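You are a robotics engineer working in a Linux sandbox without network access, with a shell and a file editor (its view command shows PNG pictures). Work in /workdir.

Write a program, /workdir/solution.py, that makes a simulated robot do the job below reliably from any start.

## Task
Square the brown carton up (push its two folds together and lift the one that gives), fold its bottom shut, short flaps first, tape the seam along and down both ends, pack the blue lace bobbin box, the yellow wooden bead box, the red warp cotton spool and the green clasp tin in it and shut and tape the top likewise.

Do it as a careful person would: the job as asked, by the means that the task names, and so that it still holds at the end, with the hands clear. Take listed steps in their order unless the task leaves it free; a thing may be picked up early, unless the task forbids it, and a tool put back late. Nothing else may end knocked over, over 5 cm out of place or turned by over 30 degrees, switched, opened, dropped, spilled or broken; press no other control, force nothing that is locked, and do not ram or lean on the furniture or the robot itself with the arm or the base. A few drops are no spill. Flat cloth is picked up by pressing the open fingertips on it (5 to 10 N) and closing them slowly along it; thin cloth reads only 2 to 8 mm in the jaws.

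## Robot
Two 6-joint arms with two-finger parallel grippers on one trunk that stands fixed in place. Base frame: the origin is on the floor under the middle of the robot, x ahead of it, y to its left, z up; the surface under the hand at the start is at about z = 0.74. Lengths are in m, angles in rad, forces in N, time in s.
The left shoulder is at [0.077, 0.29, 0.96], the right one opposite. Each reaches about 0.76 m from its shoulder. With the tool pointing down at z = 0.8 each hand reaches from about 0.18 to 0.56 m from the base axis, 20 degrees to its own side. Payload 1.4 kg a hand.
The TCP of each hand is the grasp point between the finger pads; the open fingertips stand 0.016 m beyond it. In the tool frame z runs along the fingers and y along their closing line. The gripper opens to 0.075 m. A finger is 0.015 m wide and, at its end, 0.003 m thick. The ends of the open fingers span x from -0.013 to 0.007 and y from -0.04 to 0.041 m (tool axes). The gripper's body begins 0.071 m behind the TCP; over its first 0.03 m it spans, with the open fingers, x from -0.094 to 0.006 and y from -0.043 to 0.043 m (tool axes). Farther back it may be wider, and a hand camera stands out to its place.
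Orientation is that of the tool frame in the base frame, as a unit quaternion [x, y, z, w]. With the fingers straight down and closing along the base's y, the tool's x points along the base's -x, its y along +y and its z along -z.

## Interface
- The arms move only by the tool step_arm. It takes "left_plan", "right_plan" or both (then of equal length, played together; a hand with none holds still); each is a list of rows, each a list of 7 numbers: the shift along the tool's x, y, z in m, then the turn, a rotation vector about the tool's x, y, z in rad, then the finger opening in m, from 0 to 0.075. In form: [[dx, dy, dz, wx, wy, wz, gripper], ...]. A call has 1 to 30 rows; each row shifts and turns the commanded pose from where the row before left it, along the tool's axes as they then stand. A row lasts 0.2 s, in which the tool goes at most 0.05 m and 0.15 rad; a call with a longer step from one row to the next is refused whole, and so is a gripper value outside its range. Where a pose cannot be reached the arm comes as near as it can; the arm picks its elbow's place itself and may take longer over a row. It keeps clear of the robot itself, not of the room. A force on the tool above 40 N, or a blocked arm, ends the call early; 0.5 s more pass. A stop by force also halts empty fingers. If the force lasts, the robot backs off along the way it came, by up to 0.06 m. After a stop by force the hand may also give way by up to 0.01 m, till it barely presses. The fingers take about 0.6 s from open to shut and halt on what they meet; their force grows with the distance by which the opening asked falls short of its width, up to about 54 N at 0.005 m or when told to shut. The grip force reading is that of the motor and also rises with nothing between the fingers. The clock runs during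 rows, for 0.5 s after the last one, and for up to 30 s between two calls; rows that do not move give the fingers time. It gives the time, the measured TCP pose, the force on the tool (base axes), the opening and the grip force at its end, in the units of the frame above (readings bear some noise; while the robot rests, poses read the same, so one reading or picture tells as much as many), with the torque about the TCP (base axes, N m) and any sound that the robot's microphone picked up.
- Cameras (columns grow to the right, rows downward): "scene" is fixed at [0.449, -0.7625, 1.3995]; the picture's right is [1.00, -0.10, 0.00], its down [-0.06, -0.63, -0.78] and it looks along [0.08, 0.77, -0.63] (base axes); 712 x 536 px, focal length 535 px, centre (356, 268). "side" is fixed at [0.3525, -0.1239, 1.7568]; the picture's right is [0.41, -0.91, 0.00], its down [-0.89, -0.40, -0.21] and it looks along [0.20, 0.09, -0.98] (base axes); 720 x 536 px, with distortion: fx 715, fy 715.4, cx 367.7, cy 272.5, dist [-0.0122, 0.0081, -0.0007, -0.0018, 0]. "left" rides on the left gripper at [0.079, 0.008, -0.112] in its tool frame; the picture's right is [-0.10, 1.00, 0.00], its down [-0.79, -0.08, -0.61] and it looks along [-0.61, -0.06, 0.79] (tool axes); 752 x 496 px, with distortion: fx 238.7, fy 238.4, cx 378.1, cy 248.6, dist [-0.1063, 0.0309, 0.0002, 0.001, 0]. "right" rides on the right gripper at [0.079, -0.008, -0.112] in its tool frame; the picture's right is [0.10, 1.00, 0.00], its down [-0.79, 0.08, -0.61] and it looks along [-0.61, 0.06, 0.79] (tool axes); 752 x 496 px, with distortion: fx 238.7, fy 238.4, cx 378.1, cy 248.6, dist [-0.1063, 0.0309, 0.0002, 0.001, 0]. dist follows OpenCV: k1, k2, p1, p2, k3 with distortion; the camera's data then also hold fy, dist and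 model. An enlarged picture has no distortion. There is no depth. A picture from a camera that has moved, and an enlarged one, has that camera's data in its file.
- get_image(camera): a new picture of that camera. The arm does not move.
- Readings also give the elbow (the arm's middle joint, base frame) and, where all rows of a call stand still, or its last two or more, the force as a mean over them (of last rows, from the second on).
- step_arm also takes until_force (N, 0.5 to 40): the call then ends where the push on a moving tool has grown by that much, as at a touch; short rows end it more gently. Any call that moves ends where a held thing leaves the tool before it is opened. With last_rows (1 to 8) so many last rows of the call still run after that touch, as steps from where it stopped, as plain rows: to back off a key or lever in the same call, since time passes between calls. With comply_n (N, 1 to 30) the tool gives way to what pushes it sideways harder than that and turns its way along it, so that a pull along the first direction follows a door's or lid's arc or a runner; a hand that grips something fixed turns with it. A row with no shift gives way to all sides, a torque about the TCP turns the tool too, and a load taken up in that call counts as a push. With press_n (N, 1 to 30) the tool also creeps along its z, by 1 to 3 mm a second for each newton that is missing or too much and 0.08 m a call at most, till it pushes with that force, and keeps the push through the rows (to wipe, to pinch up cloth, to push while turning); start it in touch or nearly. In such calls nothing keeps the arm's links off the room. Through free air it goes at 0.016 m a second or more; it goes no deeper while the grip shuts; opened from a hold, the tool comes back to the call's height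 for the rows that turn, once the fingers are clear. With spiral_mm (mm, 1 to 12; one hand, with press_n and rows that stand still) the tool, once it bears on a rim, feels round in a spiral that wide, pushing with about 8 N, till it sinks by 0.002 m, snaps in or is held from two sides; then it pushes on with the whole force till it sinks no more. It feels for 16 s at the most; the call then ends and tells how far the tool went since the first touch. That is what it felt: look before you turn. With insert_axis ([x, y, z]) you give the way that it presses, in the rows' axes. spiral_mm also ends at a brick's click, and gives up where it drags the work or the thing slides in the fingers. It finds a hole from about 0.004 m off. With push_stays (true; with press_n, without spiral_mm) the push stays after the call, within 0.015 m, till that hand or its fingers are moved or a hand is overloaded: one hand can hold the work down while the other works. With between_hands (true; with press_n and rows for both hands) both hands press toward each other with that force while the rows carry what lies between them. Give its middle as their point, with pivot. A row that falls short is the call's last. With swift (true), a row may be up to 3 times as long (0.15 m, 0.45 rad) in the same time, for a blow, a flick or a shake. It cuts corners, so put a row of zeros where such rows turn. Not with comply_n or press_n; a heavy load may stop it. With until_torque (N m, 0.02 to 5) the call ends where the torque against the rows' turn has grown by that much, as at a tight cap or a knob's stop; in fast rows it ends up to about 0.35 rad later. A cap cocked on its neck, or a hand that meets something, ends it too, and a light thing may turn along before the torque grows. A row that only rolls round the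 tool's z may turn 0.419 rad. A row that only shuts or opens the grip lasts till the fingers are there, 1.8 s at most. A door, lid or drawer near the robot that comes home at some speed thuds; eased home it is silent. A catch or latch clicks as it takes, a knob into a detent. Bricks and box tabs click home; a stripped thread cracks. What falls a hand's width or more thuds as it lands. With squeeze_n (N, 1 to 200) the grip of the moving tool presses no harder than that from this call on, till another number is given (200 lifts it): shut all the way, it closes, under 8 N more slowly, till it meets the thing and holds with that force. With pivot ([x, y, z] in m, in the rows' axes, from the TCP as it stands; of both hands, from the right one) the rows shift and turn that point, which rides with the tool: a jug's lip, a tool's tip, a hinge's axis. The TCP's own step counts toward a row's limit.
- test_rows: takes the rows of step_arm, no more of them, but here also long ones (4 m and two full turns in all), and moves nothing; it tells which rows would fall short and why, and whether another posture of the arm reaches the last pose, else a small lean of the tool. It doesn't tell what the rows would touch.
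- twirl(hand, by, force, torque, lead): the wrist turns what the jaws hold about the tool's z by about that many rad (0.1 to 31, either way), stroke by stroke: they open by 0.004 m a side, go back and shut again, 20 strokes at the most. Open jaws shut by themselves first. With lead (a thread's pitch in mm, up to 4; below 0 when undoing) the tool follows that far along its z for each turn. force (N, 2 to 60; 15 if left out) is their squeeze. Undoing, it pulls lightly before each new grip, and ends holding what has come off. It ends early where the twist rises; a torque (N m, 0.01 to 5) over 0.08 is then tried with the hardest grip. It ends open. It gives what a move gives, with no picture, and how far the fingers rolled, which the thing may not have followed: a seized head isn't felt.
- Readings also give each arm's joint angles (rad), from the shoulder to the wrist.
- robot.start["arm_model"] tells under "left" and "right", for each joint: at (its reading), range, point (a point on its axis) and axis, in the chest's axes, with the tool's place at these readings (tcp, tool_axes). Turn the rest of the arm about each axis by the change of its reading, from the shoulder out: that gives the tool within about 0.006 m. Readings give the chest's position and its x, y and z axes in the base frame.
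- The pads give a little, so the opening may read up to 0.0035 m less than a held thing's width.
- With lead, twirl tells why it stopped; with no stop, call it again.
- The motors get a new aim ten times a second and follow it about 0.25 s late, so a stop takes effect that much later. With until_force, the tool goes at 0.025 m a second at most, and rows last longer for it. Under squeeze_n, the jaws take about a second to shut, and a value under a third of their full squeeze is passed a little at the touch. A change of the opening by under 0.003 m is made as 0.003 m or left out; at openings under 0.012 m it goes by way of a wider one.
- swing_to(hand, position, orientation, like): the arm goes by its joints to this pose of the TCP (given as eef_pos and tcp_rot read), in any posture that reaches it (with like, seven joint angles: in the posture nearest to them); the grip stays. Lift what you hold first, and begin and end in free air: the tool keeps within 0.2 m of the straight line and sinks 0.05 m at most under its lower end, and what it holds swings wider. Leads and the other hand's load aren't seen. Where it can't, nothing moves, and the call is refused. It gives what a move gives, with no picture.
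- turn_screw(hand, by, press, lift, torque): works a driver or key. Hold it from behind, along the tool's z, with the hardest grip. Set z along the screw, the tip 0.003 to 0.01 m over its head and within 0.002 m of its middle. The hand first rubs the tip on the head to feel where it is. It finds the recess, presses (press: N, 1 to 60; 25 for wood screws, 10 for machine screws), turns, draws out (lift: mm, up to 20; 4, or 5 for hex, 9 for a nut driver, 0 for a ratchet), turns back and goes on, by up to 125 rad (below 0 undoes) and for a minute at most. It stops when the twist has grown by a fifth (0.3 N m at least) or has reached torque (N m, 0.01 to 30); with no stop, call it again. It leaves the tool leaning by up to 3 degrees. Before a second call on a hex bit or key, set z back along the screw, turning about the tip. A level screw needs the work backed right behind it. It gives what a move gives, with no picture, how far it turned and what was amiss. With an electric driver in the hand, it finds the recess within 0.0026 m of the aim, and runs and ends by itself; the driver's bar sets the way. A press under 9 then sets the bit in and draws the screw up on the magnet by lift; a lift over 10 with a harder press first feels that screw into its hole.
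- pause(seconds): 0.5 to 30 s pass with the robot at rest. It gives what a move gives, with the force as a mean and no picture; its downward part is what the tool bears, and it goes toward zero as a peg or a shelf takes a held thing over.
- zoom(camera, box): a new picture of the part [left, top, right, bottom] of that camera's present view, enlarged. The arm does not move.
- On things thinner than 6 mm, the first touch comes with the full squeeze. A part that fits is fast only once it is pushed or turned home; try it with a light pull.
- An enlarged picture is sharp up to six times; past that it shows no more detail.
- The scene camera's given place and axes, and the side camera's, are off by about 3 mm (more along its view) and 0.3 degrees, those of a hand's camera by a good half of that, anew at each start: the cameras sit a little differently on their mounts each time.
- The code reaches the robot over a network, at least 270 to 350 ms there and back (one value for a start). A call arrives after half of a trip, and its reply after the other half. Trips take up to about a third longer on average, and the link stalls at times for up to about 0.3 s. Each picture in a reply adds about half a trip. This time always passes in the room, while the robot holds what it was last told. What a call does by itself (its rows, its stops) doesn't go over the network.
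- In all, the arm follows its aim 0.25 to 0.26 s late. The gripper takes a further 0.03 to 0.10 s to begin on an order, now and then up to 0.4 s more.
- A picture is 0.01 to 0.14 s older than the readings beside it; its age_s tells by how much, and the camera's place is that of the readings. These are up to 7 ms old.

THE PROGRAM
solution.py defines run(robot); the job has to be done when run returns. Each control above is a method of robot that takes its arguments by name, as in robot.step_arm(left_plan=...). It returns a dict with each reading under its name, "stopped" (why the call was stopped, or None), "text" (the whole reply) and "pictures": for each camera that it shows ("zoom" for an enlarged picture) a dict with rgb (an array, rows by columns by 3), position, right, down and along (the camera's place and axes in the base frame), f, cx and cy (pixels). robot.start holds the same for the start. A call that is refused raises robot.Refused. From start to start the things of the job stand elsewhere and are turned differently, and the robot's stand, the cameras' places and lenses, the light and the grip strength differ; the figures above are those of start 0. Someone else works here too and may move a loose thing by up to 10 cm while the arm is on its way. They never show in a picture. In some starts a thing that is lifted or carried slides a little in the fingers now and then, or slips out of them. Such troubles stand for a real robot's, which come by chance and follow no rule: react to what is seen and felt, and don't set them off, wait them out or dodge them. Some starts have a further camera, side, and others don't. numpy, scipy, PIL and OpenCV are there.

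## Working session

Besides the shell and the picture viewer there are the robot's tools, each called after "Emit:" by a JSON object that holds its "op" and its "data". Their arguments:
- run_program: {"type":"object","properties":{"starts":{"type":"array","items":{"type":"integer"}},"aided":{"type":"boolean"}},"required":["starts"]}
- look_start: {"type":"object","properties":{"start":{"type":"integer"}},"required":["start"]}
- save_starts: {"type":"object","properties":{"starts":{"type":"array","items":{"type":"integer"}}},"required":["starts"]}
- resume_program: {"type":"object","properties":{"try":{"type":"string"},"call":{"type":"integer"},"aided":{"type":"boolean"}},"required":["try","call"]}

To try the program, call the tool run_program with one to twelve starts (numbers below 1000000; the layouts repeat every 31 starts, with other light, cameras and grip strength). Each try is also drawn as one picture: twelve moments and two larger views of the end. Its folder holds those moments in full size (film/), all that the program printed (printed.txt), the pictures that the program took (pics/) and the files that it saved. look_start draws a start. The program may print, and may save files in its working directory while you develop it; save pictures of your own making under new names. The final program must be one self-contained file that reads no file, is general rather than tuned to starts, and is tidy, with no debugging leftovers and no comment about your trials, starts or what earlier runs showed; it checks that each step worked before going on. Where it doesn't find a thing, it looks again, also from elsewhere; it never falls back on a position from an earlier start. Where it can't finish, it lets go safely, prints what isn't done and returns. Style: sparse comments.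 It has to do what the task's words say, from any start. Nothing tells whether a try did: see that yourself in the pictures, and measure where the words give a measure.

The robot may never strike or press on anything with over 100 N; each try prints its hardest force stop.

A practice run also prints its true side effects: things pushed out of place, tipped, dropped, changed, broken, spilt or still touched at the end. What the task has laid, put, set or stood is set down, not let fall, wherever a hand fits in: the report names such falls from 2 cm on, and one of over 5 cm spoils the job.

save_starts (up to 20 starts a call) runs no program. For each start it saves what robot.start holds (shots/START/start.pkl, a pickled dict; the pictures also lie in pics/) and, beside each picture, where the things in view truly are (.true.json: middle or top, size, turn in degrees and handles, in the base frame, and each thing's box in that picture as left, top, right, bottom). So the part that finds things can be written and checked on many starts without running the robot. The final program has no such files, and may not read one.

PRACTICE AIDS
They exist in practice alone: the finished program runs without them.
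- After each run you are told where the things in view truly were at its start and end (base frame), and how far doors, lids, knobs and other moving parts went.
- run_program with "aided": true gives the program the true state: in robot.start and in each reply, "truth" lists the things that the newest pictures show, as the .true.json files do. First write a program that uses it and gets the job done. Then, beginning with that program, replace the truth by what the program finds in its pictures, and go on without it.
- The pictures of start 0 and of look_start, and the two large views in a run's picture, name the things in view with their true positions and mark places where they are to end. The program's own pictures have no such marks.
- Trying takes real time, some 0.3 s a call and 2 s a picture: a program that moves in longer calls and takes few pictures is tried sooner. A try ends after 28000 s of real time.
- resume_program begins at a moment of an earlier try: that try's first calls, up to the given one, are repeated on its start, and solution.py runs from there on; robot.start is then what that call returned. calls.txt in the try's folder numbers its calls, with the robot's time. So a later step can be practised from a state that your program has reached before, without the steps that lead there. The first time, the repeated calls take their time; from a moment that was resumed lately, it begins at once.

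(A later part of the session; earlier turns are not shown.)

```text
truly, at the end (base frame, m): brown carton middle [0.475, -0.103, 0.791], turned -47.0 degrees; red tape gun middle [0.534, -0.464, 0.769], turned 32.0 degrees; brown carton left top flap middle [0.378, -0.104, 0.838], turned to 90.0 degrees (shut 90.0, open 0.0); brown carton left wall middle [0.353, -0.078, 0.791], turned to 89.4 degrees (shut 90.0, open 0.0); brown carton front top flap middle [0.449, -0.127, 0.841], turned to 90.3 degrees (shut 90.0, open 0.0); brown carton back top flap middle [0.397, -0.177, 0.841], turned to 90.2 degrees (shut 90.0, open 0.0); brown carton right wall middle [0.492, -0.226, 0.791], turned to 89.4 degrees (shut 90.0, open 0.0); brown carton right top flap middle [0.468, -0.201, 0.838], turned to 90.0 degrees (shut 90.0, open 0.0); brown carton back wall middle [0.371, -0.201, 0.791], turned to 90.6 degrees (shut 90.0, open 0.0); carton leaflet middle [0.825, -0.234, 0.873], turned -90.0 degrees
truly, parts that move: brown carton right bottom flap turns from 90 (shut) to 0 (open) degrees: -0 at the start, -0 to 162 on the way, 89.7 at the end; brown carton back bottom flap turns from 90 (shut) to 0 (open) degrees: 0 at the start, -29.9 to 90.4 on the way, 90 at the end; brown carton right wall turns from 90 (shut) to 0 (open) degrees: 2 at the start, 2 to 135 on the way, 89.4 at the end; brown carton back wall turns from 90 (shut) to 0 (open) degrees: 178 at the start, 45 to 178 on the way, 90.6 at the end; brown carton right top flap turns from 90 (shut) to 0 (open) degrees: -0 at the start, -91.2 to 142.4 on the way, 90 at the end; brown carton back top flap turns from 90 (shut) to 0 (open) degrees: 0 at the start, -0.2 to 90.3 on the way, 90.2 at the end;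 brown carton front bottom flap turns from 90 (shut) to 0 (open) degrees: 0 at the start, 0 to 90.5 on the way, 90 at the end; brown carton left bottom flap turns from 90 (shut) to 0 (open) degrees: 0 at the start, 0 to 161 on the way, 89.7 at the end
Setback: the fingers missed the yellow wooden bead box

start 19: the program ran to its end; ended at 219 s after 187 calls; force stops 0; side effects: pk cotton on the floor; pk cotton was dropped, not set down; picture: runs/072_start19/film.png
truly, at the start (base frame, m): brown carton middle [0.374, -0.228, 0.741], turned -153.0 degrees; blue lace bobbin box middle [0.618, 0.063, 0.754], turned 108.0 degrees; brown carton inside top [0.354, -0.188, 0.813], turned -153.0 degrees; yellow wooden bead box middle [0.571, -0.07, 0.758], turned -60.0 degrees; red warp cotton spool middle [0.338, -0.002, 0.761], turned -71.0 degrees; green clasp tin middle [0.481, 0.022, 0.757], turned -154.0 degrees; brown carton left wall middle [0.401, -0.215, 0.747], turned to 2.0 degrees (shut 90.0, open 0.0); brown carton front bottom flap middle [0.336, -0.152, 0.741], turned to 0.0 degrees (shut 90.0, open 0.0); brown carton left bottom flap middle [0.364, -0.141, 0.747], turned to 0.0 degrees (shut 90.0, open 0.0); brown carton back wall middle [0.249, -0.291, 0.75], turned to 178.0 degrees (shut 90.0, open 0.0); brown carton back bottom flap middle [0.211, -0.215, 0.75], turned to 0.0 degrees (shut 90.0, open 0.0); brown carton left top flap middle [0.438, -0.288, 0.747], turned to 0.0 degrees (shut 90.0, open 0.0); brown carton front top flap middle [0.413, -0.305, 0.741], turned to 0.0 degrees (shut 90.0, open 0.0); brown carton right bottom flap middle [0.186, -0.231, 0.744], turned to -0.0 degrees (shut 90.0, open 0.0);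 brown carton back top flap middle [0.288, -0.367, 0.75], turned to 0.0 degrees (shut 90.0, open 0.0); door middle [0.369, 0.652, 0.999], turned to 0.0 degrees (shut 0.0, open 100.0)
truly, at the end (base frame, m): brown carton middle [0.374, -0.228, 0.741], turned -153.0 degrees; blue lace bobbin box middle [0.618, 0.063, 0.754], turned 108.0 degrees; brown carton inside top [0.354, -0.188, 0.813], turned -153.0 degrees; yellow wooden bead box middle [0.571, -0.07, 0.758], turned -60.0 degrees; red warp cotton spool middle [0.487, 0.289, 0.021], turned -94.0 degrees; green clasp tin middle [0.481, 0.022, 0.757], turned -154.0 degrees; door lever middle [0.573, 0.448, 1.021], turned to -0.0 degrees (shut 0.0, open 40.0); brown carton left bottom flap middle [0.364, -0.141, 0.747], turned to 0.0 degrees (shut 90.0, open 0.0); brown carton front bottom flap middle [0.336, -0.152, 0.741], turned to 0.0 degrees (shut 90.0, open 0.0); brown carton left wall middle [0.401, -0.215, 0.747], turned to 2.0 degrees (shut 90.0, open 0.0); brown carton back bottom flap middle [0.211, -0.215, 0.75], turned to 0.0 degrees (shut 90.0, open 0.0); brown carton back wall middle [0.249, -0.291, 0.75], turned to 178.0 degrees (shut 90.0, open 0.0); brown carton left top flap middle [0.438, -0.288, 0.747], turned to 0.0 degrees (shut 90.0, open 0.0); brown carton front top flap middle [0.413, -0.305, 0.741], turned to 0.0 degrees (shut 90.0, open 0.0); brown carton back top flap middle [0.288, -0.367, 0.75], turned to 0.0 degrees (shut 90.0, open 0.0); door middle [0.369, 0.652, 0.999], turned to 0.0 degrees (shut 0.0, open 100.0)
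truly, parts that move: brown carton left wall turns from 90 (shut) to 0 (open) degrees: 2 at the start, 2 to 2 on the way, 2 at the end; brown carton front bottom flap turns from 90 (shut) to 0 (open) degrees: 0 at the start, 0 to 0 on the way, 0 at the end; brown carton left bottom flap turns from 90 (shut) to 0 (open) degrees: 0 at the start, 0 to 0 on the way, 0 at the end; brown carton back wall turns from 90 (shut) to 0 (open) degrees: 178 at the start, 178 to 178 on the way, 178 at the end; brown carton back bottom flap turns from 90 (shut) to 0 (open) degrees: 0 at the start, 0 to 0 on the way, 0 at the end; brown carton left top flap turns from 90 (shut) to 0 (open) degrees: 0 at the start, 0 to 0 on the way, 0 at the end; brown carton front top flap turns from 90 (shut) to 0 (open) degrees: 0 at the start, 0 to 0 on the way, 0 at the end; brown carton right bottom flap turns from 90 (shut) to 0 (open) degrees: -0 at the start, -0 to -0 on the way, -0 at the end
Setback: the red warp cotton spool is nowhere to be seen
Setback: the red warp cotton spool is nowhere to be seen
Setback: the red warp cotton spool is nowhere to be seen
Setback: the red warp cotton spool is nowhere to be seen
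Setback: the red warp cotton spool is nowhere to be seen
Setback: the red warp cotton spool is nowhere to be seen
Not done (the red warp cotton spool is nowhere to be seen): make room; square the carton up; stand it bottom up; fold the bottom shut; tape the bottom; change ends; turn the carton over; open the top; pack the blue lace bobbin box; pack the yellow wooden bead box; pack the red warp cotton spool; pack the green clasp tin; fold the top shut; tape the top; put the tape gun back

start 20: the program ran to its end; ended at 1159 s after 609 calls; force stops 0; side effects: none; picture: runs/072_start20/film.png
truly, at the start (base frame, m): brown carton middle [0.438, -0.077, 0.741], turned -51.0 degrees; blue lace bobbin box middle [0.393, 0.217, 0.754], turned -151.0 degrees; brown carton inside top [0.404, -0.105, 0.813], turned -51.0 degrees; yellow wooden bead box middle [0.583, 0.239, 0.758], turned -93.0 degrees; red warp cotton spool middle [0.603, 0.126, 0.761], turned -28.0 degrees; green clasp tin middle [0.451, 0.121, 0.757], turned 43.0 degrees; brown carton left bottom flap middle [0.356, -0.105, 0.747], turned to 0.0 degrees (shut 90.0, open 0.0); brown carton front bottom flap middle [0.372, -0.13, 0.741], turned to 0.0 degrees (shut 90.0, open 0.0); brown carton left wall middle [0.42, -0.053, 0.747], turned to 2.0 degrees (shut 90.0, open 0.0); brown carton back bottom flap middle [0.459, -0.24, 0.75], turned to 0.0 degrees (shut 90.0, open 0.0); brown carton left top flap middle [0.484, -0.002, 0.747], turned to 0.0 degrees (shut 90.0, open 0.0); brown carton front top flap middle [0.505, -0.024, 0.741], turned to 0.0 degrees (shut 90.0, open 0.0); brown carton back wall middle [0.526, -0.186, 0.75], turned to 178.0 degrees (shut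 90.0, open 0.0); brown carton back top flap middle [0.593, -0.133, 0.75], turned to 0.0 degrees (shut 90.0, open 0.0); door lever middle [0.189, 0.522, 1.021], turned to -0.0 degrees (shut 0.0, open 40.0)
truly, at the end (base frame, m): brown carton middle [0.476, -0.107, 0.791], turned -44.0 degrees; brown carton inside top [0.426, -0.158, 0.747], turned -44.0 degrees; red tape gun middle [0.509, -0.493, 0.769], turned -8.0 degrees; brown carton left top flap middle [0.379, -0.113, 0.838], turned to 90.0 degrees (shut 90.0, open 0.0); brown carton left wall middle [0.353, -0.088, 0.791], turned to 89.8 degrees (shut 90.0, open 0.0); brown carton front top flap middle [0.451, -0.132, 0.841], turned to 90.3 degrees (shut 90.0, open 0.0); brown carton back top flap middle [0.402, -0.185, 0.841], turned to 90.2 degrees (shut 90.0, open 0.0); brown carton right wall middle [0.5, -0.229, 0.791], turned to 89.8 degrees (shut 90.0, open 0.0); brown carton back wall middle [0.377, -0.21, 0.791], turned to 90.2 degrees (shut 90.0, open 0.0); brown carton right top flap middle [0.474, -0.204, 0.838], turned to 90.0 degrees (shut 90.0, open 0.0); brown carton back bottom flap middle [0.402, -0.185, 0.742], turned to 90.0 degrees (shut 90.0, open 0.0)
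truly, parts that move: brown carton left bottom flap turns from 90 (shut) to 0 (open) degrees: 0 at the start, 0 to 161.9 on the way, 89.7 at the end; brown carton front bottom flap turns from 90 (shut) to 0 (open) degrees: 0 at the start, 0 to 90.8 on the way, 90 at the end; brown carton left wall turns from 90 (shut) to 0 (open) degrees: 2 at the start, 2 to 135 on the way, 89.8 at the end; brown carton back bottom flap turns from 90 (shut) to 0 (open) degrees: 0 at the start, -30.8 to 90.8 on the way, 90 at the end; brown carton left top flap turns from 90 (shut) to 0 (open) degrees: 0 at the start, -97.1 to 141.3 on the way, 90 at the end; brown carton front top flap turns from 90 (shut) to 0 (open) degrees: 0 at the start, -3.7 to 90.4 on the way, 90.3 at the end; brown carton back wall turns from 90 (shut) to 0 (open) degrees: 178 at the start, 45 to 178 on the way, 90.2 at the end; brown carton back top flap turns from 90 (shut) to 0 (open) degrees: 0 at the start, -1.5 to 90.4 on the way, 90.2 at the end
Setback: the tape does not cover the seam and both ends
Setback: the green clasp tin slipped from the fingers

start 21: the program ran to its end; ended at 1064 s after 564 calls; force stops 0; side effects: none; picture: runs/072_start21/film.png
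truly, at the start (base frame, m): blue lace bobbin box middle [0.368, 0.2, 0.754], turned 99.0 degrees; brown carton inside top [0.45, 0.0, 0.813], turned -90.0 degrees; yellow wooden bead box middle [0.523, 0.278, 0.758], turned -80.0 degrees; red warp cotton spool middle [0.514, 0.147, 0.761], turned 149.0 degrees; green clasp tin middle [0.677, 0.199, 0.757], turned 8.0 degrees; brown carton back bottom flap middle [0.41, -0.14, 0.75], turned to 0.0 degrees (shut 90.0, open 0.0); brown carton front bottom flap middle [0.41, 0.0, 0.741], turned to 0.0 degrees (shut 90.0, open 0.0); brown carton left bottom flap middle [0.413, 0.03, 0.747], turned to 0.0 degrees (shut 90.0, open 0.0); brown carton right bottom flap middle [0.413, -0.17, 0.744], turned to -0.0 degrees (shut 90.0, open 0.0); brown carton back wall middle [0.495, -0.14, 0.75], turned to 178.0 degrees (shut 90.0, open 0.0); brown carton left wall middle [0.495, 0.03, 0.747], turned to 2.0 degrees (shut 90.0, open 0.0); brown carton right wall middle [0.495, -0.17, 0.744], turned to 2.0 degrees (shut 90.0, open 0.0); brown carton back top flap middle [0.58, -0.14, 0.75], turned to 0.0 degrees (shut 90.0, open 0.0); brown carton front top flap middle [0.58, 0.0, 0.741], turned to 0.0 degrees (shut 90.0, open 0.0); brown carton left top flap middle [0.577, 0.03, 0.747], turned to 0.0 degrees (shut 90.0, open 0.0); brown carton right top flap middle [0.577, -0.17, 0.744], turned to -0.0 degrees (shut 90.0, open 0.0)
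truly, at the end (base frame, m): brown carton middle [0.475, -0.104, 0.791], turned -44.0 degrees; red tape gun middle [0.515, -0.389, 0.769], turned 11.0 degrees; brown carton right wall middle [0.498, -0.227, 0.791], turned to 88.9 degrees (shut 90.0, open 0.0); brown carton left top flap middle [0.379, -0.109, 0.838], turned to 90.0 degrees (shut 90.0, open 0.0); brown carton right top flap middle [0.472, -0.203, 0.838], turned to 90.0 degrees (shut 90.0, open 0.0); brown carton left wall middle [0.353, -0.085, 0.791], turned to 88.9 degrees (shut 90.0, open 0.0); brown carton back wall middle [0.377, -0.208, 0.791], turned to 91.1 degrees (shut 90.0, open 0.0); brown carton front top flap middle [0.45, -0.129, 0.841], turned to 90.3 degrees (shut 90.0, open 0.0); brown carton back top flap middle [0.401, -0.183, 0.841], turned to 90.2 degrees (shut 90.0, open 0.0)
truly, parts that move: brown carton back bottom flap turns from 90 (shut) to 0 (open) degrees: 0 at the start, -30.4 to 90.4 on the way, 90 at the end; brown carton front bottom flap turns from 90 (shut) to 0 (open) degrees: 0 at the start, 0 to 90.5 on the way, 90 at the end; brown carton left bottom flap turns from 90 (shut) to 0 (open) degrees: 0 at the start, -0.2 to 156.9 on the way, 89.7 at the end; brown carton right bottom flap turns from 90 (shut) to 0 (open) degrees: -0 at the start, -0 to 160.1 on the way, 89.7 at the end; brown carton back wall turns from 90 (shut) to 0 (open) degrees: 178 at the start, 45 to 178 on the way, 91.1 at the end; brown carton left wall turns from 90 (shut) to 0 (open) degrees: 2 at the start, 2 to 135 on the way, 88.9 at the end; brown carton right wall turns from 90 (shut) to 0 (open) degrees: 2 at the start, 2 to 135 on the way, 88.9 at the end; brown carton back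 top flap turns from 90 (shut) to 0 (open) degrees: 0 at the start, 0 to 90.3 on the way, 90.2 at the end
Setback: the carton has moved

start 22: the program ran to its end; ended at 965 s after 534 calls; force stops 0; side effects: none; picture: runs/072_start22/film.png
truly, at the start (base frame, m): brown carton middle [0.387, -0.086, 0.741], turned -81.0 degrees; blue lace bobbin box middle [0.359, 0.193, 0.754], turned 101.0 degrees; brown carton inside top [0.343, -0.093, 0.813], turned -81.0 degrees; yellow wooden bead box middle [0.384, 0.344, 0.758], turned 86.0 degrees; red warp cotton spool middle [0.496, 0.129, 0.761], turned -48.0 degrees; green clasp tin middle [0.596, 0.299, 0.757], turned 81.0 degrees; brown carton left bottom flap middle [0.302, -0.069, 0.747], turned to 0.0 degrees (shut 90.0, open 0.0); brown carton left wall middle [0.383, -0.056, 0.747], turned to 2.0 degrees (shut 90.0, open 0.0); brown carton front bottom flap middle [0.303, -0.099, 0.741], turned to 0.0 degrees (shut 90.0, open 0.0); brown carton left top flap middle [0.464, -0.043, 0.747], turned to 0.0 degrees (shut 90.0, open 0.0); brown carton front top flap middle [0.472, -0.073, 0.741], turned to 0.0 degrees (shut 90.0, open 0.0); brown carton back bottom flap middle [0.324, -0.237, 0.75], turned to 0.0 degrees (shut 90.0, open 0.0); brown carton back wall middle [0.409, -0.224, 0.75], turned to 178.0 degrees (shut 90.0, open 0.0); brown carton right bottom flap middle [0.332, -0.266, 0.744], turned to -0.0 degrees (shut 90.0, open 0.0); brown carton right wall middle [0.413, -0.254, 0.744], turned to 2.0 degrees (shut 90.0, open 0.0); brown carton back top flap middle [0.493, -0.211, 0.75], turned to 0.0 degrees (shut 90.0, open 0.0)
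truly, at the end (base frame, m): brown carton middle [0.468, -0.105, 0.791], turned -43.0 degrees; red tape gun middle [0.468, -0.45, 0.769], turned 14.0 degrees; brown carton left top flap middle [0.372, -0.112, 0.838], turned to 90.0 degrees (shut 90.0, open 0.0); brown carton left wall middle [0.345, -0.088, 0.791], turned to 88.9 degrees (shut 90.0, open 0.0); brown carton front top flap middle [0.443, -0.131, 0.841], turned to 90.3 degrees (shut 90.0, open 0.0); brown carton back top flap middle [0.396, -0.185, 0.841], turned to 90.2 degrees (shut 90.0, open 0.0); brown carton back wall middle [0.371, -0.211, 0.791], turned to 91.1 degrees (shut 90.0, open 0.0); brown carton right wall middle [0.493, -0.228, 0.791], turned to 88.9 degrees (shut 90.0, open 0.0); brown carton right top flap middle [0.467, -0.204, 0.838], turned to 90.0 degrees (shut 90.0, open 0.0); carton leaflet middle [0.736, -0.073, 0.873], turned -78.0 degrees
truly, parts that move: brown carton left bottom flap turns from 90 (shut) to 0 (open) degrees: 0 at the start, 0 to 159.6 on the way, 89.7 at the end; brown carton left wall turns from 90 (shut) to 0 (open) degrees: 2 at the start, 2 to 135 on the way, 88.9 at the end; brown carton front bottom flap turns from 90 (shut) to 0 (open) degrees: 0 at the start, 0 to 90.5 on the way, 90 at the end; brown carton left top flap turns from 90 (shut) to 0 (open) degrees: 0 at the start, -92.8 to 141.2 on the way, 90 at the end; brown carton front top flap turns from 90 (shut) to 0 (open) degrees: 0 at the start, -2.6 to 90.4 on the way, 90.3 at the end; brown carton back bottom flap turns from 90 (shut) to 0 (open) degrees: 0 at the start, -29.5 to 90.4 on the way, 90 at the end; brown carton back wall turns from 90 (shut) to 0 (open) degrees: 178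 at the start, 45 to 178 on the way, 91.1 at the end; brown carton right bottom flap turns from 90 (shut) to 0 (open) degrees: -0 at the start, -0 to 158 on the way, 89.7 at the end

start 23: the program ran to its end; ended at 1134 s after 635 calls; force stops 1, the hardest at 69 N; side effects: none; picture: runs/072_start23/film.png
truly, at the start (base frame, m): brown carton middle [0.395, -0.004, 0.741], turned -88.0 degrees; blue lace bobbin box middle [0.33, 0.257, 0.754], turned -83.0 degrees; brown carton inside top [0.35, -0.005, 0.813], turned -88.0 degrees; yellow wooden bead box middle [0.463, 0.367, 0.758], turned -13.0 degrees; red warp cotton spool middle [0.502, 0.287, 0.761], turned 161.0 degrees; green clasp tin middle [0.646, 0.124, 0.757], turned 12.0 degrees; brown carton back bottom flap middle [0.314, -0.146, 0.75], turned to 0.0 degrees (shut 90.0, open 0.0); brown carton front bottom flap middle [0.309, -0.006, 0.741], turned to 0.0 degrees (shut 90.0, open 0.0); brown carton back wall middle [0.399, -0.143, 0.75], turned to 178.0 degrees (shut 90.0, open 0.0); brown carton left bottom flap middle [0.312, 0.024, 0.747], turned to 0.0 degrees (shut 90.0, open 0.0); brown carton right bottom flap middle [0.318, -0.176, 0.744], turned to -0.0 degrees (shut 90.0, open 0.0); brown carton left wall middle [0.394, 0.027, 0.747], turned to 2.0 degrees (shut 90.0, open 0.0); brown carton right wall middle [0.4, -0.174, 0.744], turned to 2.0 degrees (shut 90.0, open 0.0); brown carton back top flap middle [0.484, -0.141, 0.75], turned to 0.0 degrees (shut 90.0, open 0.0); brown carton front top flap middle [0.48, -0.001, 0.741], turned to 0.0 degrees (shut 90.0, open 0.0); brown carton left top flap middle [0.476, 0.029, 0.747], turned to 0.0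 degrees (shut 90.0, open 0.0)
truly, at the end (base frame, m): brown carton middle [0.469, -0.092, 0.791], turned -41.0 degrees; red tape gun middle [0.557, -0.383, 0.769], turned 7.0 degrees; brown carton right wall middle [0.5, -0.213, 0.791], turned to 88.8 degrees (shut 90.0, open 0.0); brown carton left top flap middle [0.373, -0.103, 0.838], turned to 90.0 degrees (shut 90.0, open 0.0); brown carton right top flap middle [0.473, -0.191, 0.838], turned to 90.0 degrees (shut 90.0, open 0.0); brown carton left wall middle [0.346, -0.081, 0.791], turned to 88.8 degrees (shut 90.0, open 0.0); brown carton back wall middle [0.377, -0.202, 0.791], turned to 91.2 degrees (shut 90.0, open 0.0); brown carton front top flap middle [0.446, -0.119, 0.841], turned to 90.3 degrees (shut 90.0, open 0.0); brown carton back top flap middle [0.401, -0.175, 0.841], turned to 90.2 degrees (shut 90.0, open 0.0)
truly, parts that move: brown carton back bottom flap turns from 90 (shut) to 0 (open) degrees: 0 at the start, -29.4 to 90.4 on the way, 90 at the end; brown carton front bottom flap turns from 90 (shut) to 0 (open) degrees: 0 at the start, 0 to 90.5 on the way, 90 at the end; brown carton back wall turns from 90 (shut) to 0 (open) degrees: 178 at the start, 45 to 178 on the way, 91.2 at the end; brown carton left bottom flap turns from 90 (shut) to 0 (open) degrees: 0 at the start, 0 to 158.3 on the way, 89.7 at the end; brown carton right bottom flap turns from 90 (shut) to 0 (open) degrees: -0 at the start, -0 to 160.4 on the way, 89.7 at the end; brown carton left wall turns from 90 (shut) to 0 (open) degrees: 2 at the start, 2 to 135 on the way, 88.8 at the end; brown carton right wall turns from 90 (shut) to 0 (open) degrees: 2 at the start, 2 to 135 on the way, 88.8 at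 the end; brown carton back top flap turns from 90 (shut) to 0 (open) degrees: 0 at the start, -0.9 to 90.4 on the way, 90.2 at the end
Setback: an arm was stopped (stopped in row 18 (right hand): the force on the tool passed its limit at 69 N (the readings are from after the stop); the commanded pose is now the measured one)
Setback: the carton has moved
Setback: a long flap stays up

start 24: the program ran to its end; ended at 1021 s after 544 calls; force stops 0; side effects: none; picture: runs/072_start24/film.png
truly, at the start (base frame, m): brown carton middle [0.395, -0.1, 0.741], turned -90.0 degrees; blue lace bobbin box middle [0.352, 0.221, 0.754], turned -176.0 degrees; brown carton inside top [0.35, -0.1, 0.813], turned -90.0 degrees; yellow wooden bead box middle [0.601, 0.135, 0.758], turned -154.0 degrees; red warp cotton spool middle [0.259, 0.109, 0.761], turned -59.0 degrees; green clasp tin middle [0.489, 0.201, 0.757], turned -168.0 degrees; brown carton left bottom flap middle [0.313, -0.07, 0.747], turned to 0.0 degrees (shut 90.0, open 0.0); brown carton front bottom flap middle [0.31, -0.1, 0.741], turned to 0.0 degrees (shut 90.0, open 0.0); brown carton left wall middle [0.395, -0.07, 0.747], turned to 2.0 degrees (shut 90.0, open 0.0); brown carton back bottom flap middle [0.309, -0.24, 0.75], turned to 0.0 degrees (shut 90.0, open 0.0); brown carton back wall middle [0.395, -0.24, 0.75], turned to 178.0 degrees (shut 90.0, open 0.0); brown carton left top flap middle [0.477, -0.07, 0.747], turned to 0.0 degrees (shut 90.0, open 0.0); brown carton front top flap middle [0.48, -0.1, 0.741], turned to 0.0 degrees (shut 90.0, open 0.0); brown carton back top flap middle [0.48, -0.24, 0.75], turned to 0.0 degrees (shut 90.0, open 0.0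); red tape gun middle [0.414, -0.486, 0.769], turned 10.0 degrees; door lever middle [0.089, 0.522, 1.021], turned to -0.0 degrees (shut 0.0, open 40.0)
truly, at the end (base frame, m): brown carton middle [0.467, -0.103, 0.791], turned -46.0 degrees; red tape gun middle [0.408, -0.491, 0.769], turned 10.0 degrees; brown carton left top flap middle [0.371, -0.107, 0.838], turned to 90.0 degrees (shut 90.0, open 0.0); brown carton left wall middle [0.346, -0.082, 0.791], turned to 88.9 degrees (shut 90.0, open 0.0); brown carton front top flap middle [0.442, -0.128, 0.841], turned to 90.3 degrees (shut 90.0, open 0.0); brown carton back top flap middle [0.392, -0.18, 0.841], turned to 90.2 degrees (shut 90.0, open 0.0); brown carton right top flap middle [0.463, -0.202, 0.838], turned to 90.0 degrees (shut 90.0, open 0.0); brown carton back wall middle [0.367, -0.205, 0.791], turned to 91.1 degrees (shut 90.0, open 0.0); brown carton back bottom flap middle [0.392, -0.18, 0.741], turned to 90.0 degrees (shut 90.0, open 0.0); brown carton right wall middle [0.488, -0.227, 0.791], turned to 88.9 degrees (shut 90.0, open 0.0)
truly, parts that move: brown carton left bottom flap turns from 90 (shut) to 0 (open) degrees: 0 at the start, 0 to 159.4 on the way, 89.7 at the end; brown carton front bottom flap turns from 90 (shut) to 0 (open) degrees: 0 at the start, 0 to 90.5 on the way, 90 at the end; brown carton left wall turns from 90 (shut) to 0 (open) degrees: 2 at the start, 2 to 135 on the way, 88.9 at the end; brown carton back bottom flap turns from 90 (shut) to 0 (open) degrees: 0 at the start, -30.4 to 90.4 on the way, 90 at the end; brown carton back wall turns from 90 (shut) to 0 (open) degrees: 178 at the start, 45 to 178 on the way, 91.1 at the end; brown carton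 left top flap turns from 90 (shut) to 0 (open) degrees: 0 at the start, -89.5 to 141.3 on the way, 90 at the end; brown carton front top flap turns from 90 (shut) to 0 (open) degrees: 0 at the start, -2.7 to 90.4 on the way, 90.3 at the end; brown carton back top flap turns from 90 (shut) to 0 (open) degrees: 0 at the start, -0.5 to 90.3 on the way, 90.2 at the end
```

```bash
cd /workdir; wc -l src/*.py; ls runs | tail -15; for s in 16 17 19; do echo "== $s"; grep -E 'STEP|!!|taped|gone|packed' runs/072_start$s/log.txt | cut -c1-200 | head -60; done
```

```text
   123 src/a_base.py
   211 src/b_arm.py
   105 src/c_geo.py
     1 src/cfg.py
   293 src/d_eye.py
   190 src/dev.py
   182 src/e_find.py
   147 src/f_carton.py
   158 src/f_things.py
    68 src/fake.py
    97 src/g_square.py
    87 src/h_fold.py
   130 src/i_tape.py
   125 src/j_turn.py
   126 src/k_pack.py
   133 src/l_job.py
    72 src/lib.py
    18 src/x_job.py
    12 src/x_t.py
    38 src/x_t2.py
  2316 total
071_start5
071_start6
071_start9
072_start10
072_start16
072_start17
072_start18
072_start19
072_start20
072_start21
072_start22
072_start23
072_start24
072_start5
072_start9
== 16
==== STEP 0 find the things t 0.0
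==== STEP 1 make room t 50.6
==== STEP 2 square the carton up t 98.7
==== STEP 3 stand it bottom up t 194.0
==== STEP 4 fold the bottom shut t 226.4
   gone 0.99 8.6
   gone 0.17 2.6
==== STEP 5 tape the bottom t 308.6
!!SETBACK seal the carton is not seen clearly
!!SETBACK seal the carton is not seen clearly
!!SETBACK seal the carton is not seen clearly
!!SETBACK seal the carton is not seen clearly
!!SETBACK seal the carton is not seen clearly
!!SETBACK seal the carton is not seen clearly
== 17
==== STEP 0 find the things t 0.0
==== STEP 1 make room t 41.8
   !!MARGIN left 1.1 call 47 row 1 [ 31.  70.  37.  69.  85. -24.]
   !!MARGIN left 0.0 call 48 row 2 [ 31.  76.  34.  66.  85. -23.]
   !!MARGIN left 0.0 call 49 row 0 [ 31.  76.  34.  66.  85. -23.]
   !!MARGIN left -2.4 call 50 row 1 [ 32.  75.  26.  75.  85. -23.]
!!SETBACK clear_table an arm was stopped (stopped in row 7 (left hand): the arm was blocked; the commanded pose is now the measured one)
   !!MARGIN left -0.2 call 56 row 2 [ 32.  74.  33.  68.  85. -23.]
   !!MARGIN left 0.1 call 57 row 0 [ 32.  74.  34.  66.  85. -23.]
   !!MARGIN left 0.4 call 58 row 0 [ 32.  75.  35.  65.  85. -23.]
   !!MARGIN left 0.4 call 59 row 3 [ 31.  66.  35.  74.  85. -24.]
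   !!MARGIN left 0.9 call 60 row 0 [ 31.  66.  36.  73.  85. -23.]
   !!MARGIN left 1.3 call 67 row 1 [ 31.  65.  37.  73.  85. -25.]
   !!MARGIN left 0.6 call 70 row 2 [ 32.  74.  36.  65.  85. -24.]
   !!MARGIN left 0.6 call 71 row 0 [ 32.  74.  36.  65.  85. -24.]
   !!MARGIN left -2.4 call 72 row 2 [ 32.  72.  26.  77.  85. -24.]
   !!MARGIN left -2.4 call 82 row 2 [35. 87. 26. 16. 89. -2.]
   !!MARGIN left -2.4 call 83 row 0 [35. 87. 26. 16. 89. -2.]
   !!MARGIN left -2.4 call 84 row 0 [35. 85. 26. 17. 89. -2.]
!!SETBACK clear_table the red warp cotton spool slipped from the fingers
   !!route right 1 0.004 [0.041 0.029]
   !!APART -0.013 row 2 of 3 call 112
!!SETBACK clear_table the arms came too close
   !!APART 0.012 row 0 of 1 call 113
   !!APART 0.003 row 3 of 4 call 116
   !!route right 1 0.004 [ 0.065 -0.007]
==== STEP 2 square the carton up t 244.3
!!SETBACK open_up the red warp cotton spool slipped from the fingers
   !!MARGIN left -1.1 call 177 row 13 [14. 56. 31. 87. 69. 10.]
   !!MARGIN right -1.4 call 178 row 12 [ 37.  71.  30.  87. 103. -52.]
   !!MARGIN right -0.8 call 180 row 0 [ 37.  69.  32.  87. 103. -52.]
==== STEP 3 stand it bottom up t 340.1
!!SETBACK upend an arm was stopped (stopped in row 9 (left hand): the arm was blocked; the commanded pose is now the measured one)
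==== STEP 4 fold the bottom shut t 380.9
   gone 0.99 6.3
   gone 0.19 2.1
==== STEP 5 tape the bottom t 449.4
   taped [0.399  0.4587 0.2075]
==== STEP 6 change ends t 549.3
==== STEP 7 turn the carton over t 549.3
==== STEP 8 open the top t 623.8
==== STEP 9 pack the blue lace bobbin box t 672.7
   !!MARGIN right 0.7 call 396 row 3 [45. 64. 36. 77. 95. 35.]
   packed blue lace bobbin box [0.0461 0.0163 1.5739] 0.81 72 ([0.477, -0.165, 0.76], 96.0, 0)
==== STEP 10 pack the yellow wooden bead box t 756.2
   packed yellow wooden bead box [-0.0133  0.046   1.5351] 0.7 52 ([0.416, -0.143, 0.764], 92.0, 0)
==== STEP 11 pack the red warp cotton spool t 844.0
!!SETBACK pack it found no way there; nothing moved
   packed red warp cotton spool [-0.0527  0.0816 -0.    ] 0.28 19 ([0.644, -0.256, 0.764], -145.0, 90)
!!SETBACK pack the red warp cotton spool is nowhere to be seen
   packed red warp cotton spool [-0.0525  0.0821 -0.    ] 0.3 20 ([0.644, -0.256, 0.764], -145.0, 90)
!!SETBACK pack the red warp cotton spool is nowhere to be seen
   packed red warp cotton spool [-0.0527  0.082  -0.    ] 0.29 20 ([0.644, -0.256, 0.764], -145.0, 90)
!!SETBACK pack the red warp cotton spool does not stay in one place
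!!SETBACK pack the red warp cotton spool is nowhere to be seen
   packed red warp cotton spool [-0.0527  0.0819 -0.    ] 0.29 19 ([0.644, -0.256, 0.764], -145.0, 90)
!!SETBACK pack the red warp cotton spool is nowhere to be seen
== 19
==== STEP 0 find the things t 0.0
==== STEP 1 make room t 54.2
!!SETBACK clear_table the red warp cotton spool is nowhere to be seen
!!SETBACK clear_table the red warp cotton spool is nowhere to be seen
!!SETBACK clear_table the red warp cotton spool is nowhere to be seen
!!SETBACK clear_table the red warp cotton spool is nowhere to be seen
!!SETBACK clear_table the red warp cotton spool is nowhere to be seen
!!SETBACK clear_table the red warp cotton spool is nowhere to be seen
```

```bash
cd /workdir; ls runs/072_start16 runs/072_start16/film | head -50; cut -c1-220 runs/072_start16/log.txt | sed -n '/STEP 3/,$p' | head -70
```

```text
runs/072_start16:
calls.txt
ck_s0.txt
ck_s1.txt
ck_s2.txt
ck_s3.txt
ck_s4.txt
film
film.png
log.txt
pics
printed.txt
rec.pkl
solution.py
views.pkl

runs/072_start16/film:
00_0s.png
01_54s.png
02_103s.png
03_139s.png
04_198s.png
05_271s.png
06_369s.png
07_422s.png
08_464s.png
09_496s.png
10_530s.png
11_570s.png
==== STEP 3 stand it bottom up t 194.0
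#120 t197 l [371 104 990] e[-0 2 -2|0 1 0] F[3 0 1] o74.9 
#120 t197 r [334 -184 1002] e[0 0 -0|-1 0 -0] F[1 0 1] o74.9 
   carton [ 0.466  -0.0884 -0.0057] [ -0. -90.  -0.  -3.  -1.  -1.  -1.  -2.  -1.  -2.  -1.] 0.63
   TRUE  [ 0.466 -0.09   0.813] -1 bb=0 bt=0 bw=90 fb=0 ft=0 lb=0 lt=0 lw=90 rb=0 rt=-0 rw=90
#125 t202 r [306 -59 878] e[-0 2 2|0 0 0] F[-1 0 2] o69.8 
   carton [ 0.4665 -0.0882 -0.0063] [ -0. -90.  -0.  -2.  -2.  -1.  -2.  -2.  -1.  -2.  -2.] 0.63
#130 t206 r [364 -61 877] e[0 -1 1|-0 0 -0] F[-2 -2 1] o69.8 
#131 t209 r [375 -62 912] e[6 -1 11|0 -3 -1] F[-0 0 1] o2.2 
   flap 0.0022
#132 t210 r [386 -61 974] e[-0 -0 -2|0 0 -0] F[-1 0 -3] o2.2 
#133 t213 r [417 -108 1029] e[0 -1 0|0 -0 -0] F[-3 -2 -3] o2.2 
#134 t216 r [485 -80 968] e[-1 -0 0|-0 0 -0] F[-5 -3 -0] o2.2 
#135 t218 r [484 -79 968] e[-1 -0 1|-0 0 -0] F[-0 0 -0] o40.0 
#136 t220 r [484 -80 1025] e[0 0 -2|-0 0 0] F[5 3 3] o40.0 
#137 t223 l [362 71 1041] e[1 1 1|-0 -0 -0] F[-3 1 -3] o74.9 
#137 t223 r [304 -217 1049] e[1 -1 -1|-0 0 0] F[2 -0 2] o74.9 
   carton [ 0.4358 -0.1241  0.4234] [24.  0. -3. -0. -1. -1. -1. -1. -0. -1. -1.] 0.65
   carton [ 0.4485 -0.1054  0.0083] [  0. -90.   0.  -3.  -1.  -1.  -1.  -2.  -0.  -2.  -1.] 0.1
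   TRUE  [ 0.435  -0.1265  0.86  ] 24 bb=1 bt=0 bw=94 fb=1 ft=2 lb=0 lt=0 lw=86 rb=0 rt=-0 rw=86
#142 t226 r [304 -218 1049] e[1 -2 -2|-0 0 0] F[-1 1 -1] o74.9 
== MARK s3 call 142
==== STEP 4 fold the bottom shut t 226.4
#143 t228 l [359 75 1041] e[2 -0 1|-0 -0 0] F[0 -0 -1] o74.9 
#143 t228 r [301 -214 1050] e[1 -1 -1|-0 0 -0] F[1 1 1] o74.9 
   carton [ 0.4357 -0.1232  0.4243] [24.  0. -3. -0. -1. -2. -1. -1. -0. -1. -1.] 0.64
   TRUE  [ 0.435  -0.1265  0.86  ] 24 bb=1 bt=0 bw=94 fb=1 ft=2 lb=0 lt=0 lw=86 rb=0 rt=-0 rw=86
#148 t235 l [378 35 956] e[-1 0 1|-0 0 -0] F[-2 3 -2] o65.0 
#148 t235 r [519 -268 900] e[3 2 -0|0 -0 0] F[-3 0 -0] o65.0 
   carton [ 0.4354 -0.1239  0.4247] [24.  0. -3. -1.  0. -1. -1. -2. -1. -1. -1.] 0.69
#153 t242 l [404 -24 895] e[4 -5 6|-2 -1 0] F[0 -1 3] o65.0 
#153 t242 r [508 -246 899] e[2 -0 -1|-0 -0 -0] F[2 -0 -1] o65.0 
#154 t245 l [404 -30 881] e[0 -0 2|-0 0 -0] F[2 -2 1] o29.4 
#154 t245 r [513 -261 953] e[0 0 -2|-1 -0 -0] F[-4 1 -1] o65.0 
#155 t250 l [405 -28 879] e[1 2 1|0 0 0] F[-1 2 -0] o19.8 
#155 t250 r [490 -210 896] e[2 4 4|1 -0 0] F[-0 1 3] o65.0 
#156 t252 r [486 -205 879] e[2 4 1|1 -0 -0] F[-5 1 1] o42.2 
#157 t255 l [370 -59 881] e[9 12 2|-0 0 -6] F[-1 0 -1] o19.8 ['stopped in row 8 (right hand): the held thing left the tool; the commanded pose is now the measured one']
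#157 t255 r [502 -209 878] e[-0 -2 -0|-1 -1 -6] F[-1 -0 -2] o20.2 
#158 t258 l [362 -70 880] e[2 0 1|-0 -0 -0] F[-2 5 1] o19.8 
#158 t258 r [506 -208 879] e[4 -2 0|-1 -1 -0] F[-3 1 -1] o20.2 
#159 t260 l [336 -75 969] e[-0 -1 -2|-0 0 -0] F[-0 1 -2] o65.3 
#159 t260 r [498 -235 967] e[-1 -4 -4|-0 0 -0] F[0 -0 -1] o65.3 
#160 t265 l [353 58 1039] e[-1 0 -1|0 0 0] F[3 -0 2] o74.9 
#160 t265 r [290 -227 1051] e[3 1 0|-0 0 0] F[1 -0 2] o74.9 
#162 t268 l [354 58 1039] e[0 1 -1|0 0 0] F[1 -1 1] o74.9 
#164 t270 r [288 -229 1051] e[1 -0 0|0 -0 0] F[2 1 2] o74.9 
   carton [ 0.4212 -0.1505  0.75  ] [43.  0. -1. -4. -0. 90. 90. -2. -1. -1. -1.] 0.61
   TRUE  [ 0.4195 -0.1525  0.86  ] 43 bb=-3 bt=-1 bw=90 fb=1 ft=1 lb=96 lt=1 lw=90 rb=94 rt=-0 rw=90
   gone 0.99 8.6
   gone 0.17 2.6
#169 t277 l [475 -54 922] e[-4 -1 3|-0 -0 -0] F[1 0 1] o0.0 
#169 t277 r [327 -214 973] e[-2 0 -2|-0 0 0] F[0 0 1] o0.0 
   carton [ 0.4209 -0.1492  0.743 ] [43.  0. -0. -4. -1. 90. 90. -1. -2.  0. -2.] 0.67
#174 t281 l [457 -70 913] e[6 4 -2|1 -1 2] F[7 1 -0] o0.0 
#174 t281 r [353 -190 976] e[-6 -0 -1|-0 2 0] F[-5 -1 -0] o0.0 
#175 t283 l [457 -73 916] e[13 4 -1|2 -2 3] F[4 4 1] o0.0 
#175 t283 r [361 -183 970] e[-10 -1 -2|0 2 1] F[-6 -3 1] o0.0 
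   span 6 0.1283
#176 t286 l [464 -70 912] e[4 1 -0|0 -1 1] F[3 0 1] o0.0 
#176 t286 r [385 -160 926] e[-2 8 14|4 -0 1] F[-3 -4 12] o0.0 
#177 t287 l [471 -60 970] e[-1 0 -1|0 -0 0] F[-2 -0 -2] o0.0 
#177 t287 r [383 -164 925] e[3 12 18|6 -1 1] F[1 2 9] o0.0 
#178 t291 l [422 -109 921] e[5 -7 20|-4 -3 -1] F[-0 2 8] o0.0 
#178 t291 r [382 -164 925] e[1 12 18|6 -1 1] F[-1 -0 10] o0.0 
   long tips [array([0.0226, 0.0179, 0.0028]), array([-0.0283,  0.0214,  0.0036])]
#180 t297 l [455 -74 980] e[-1 -0 1|-0 -0 0] F[3 -2 1] o0.0 
#180 t297 r [351 -194 982] e[-0 0 -1|-0 -0 -0] F[2 -0 0] o0.0 
#181 t301 l [353 51 1040] e[1 -2 0|-0 -0 0] F[2 -1 0] o74.9 
#181 t301 r [282 -232 1051] e[1 1 0|1 0 -0] F[1 -1 0] o74.9 
```

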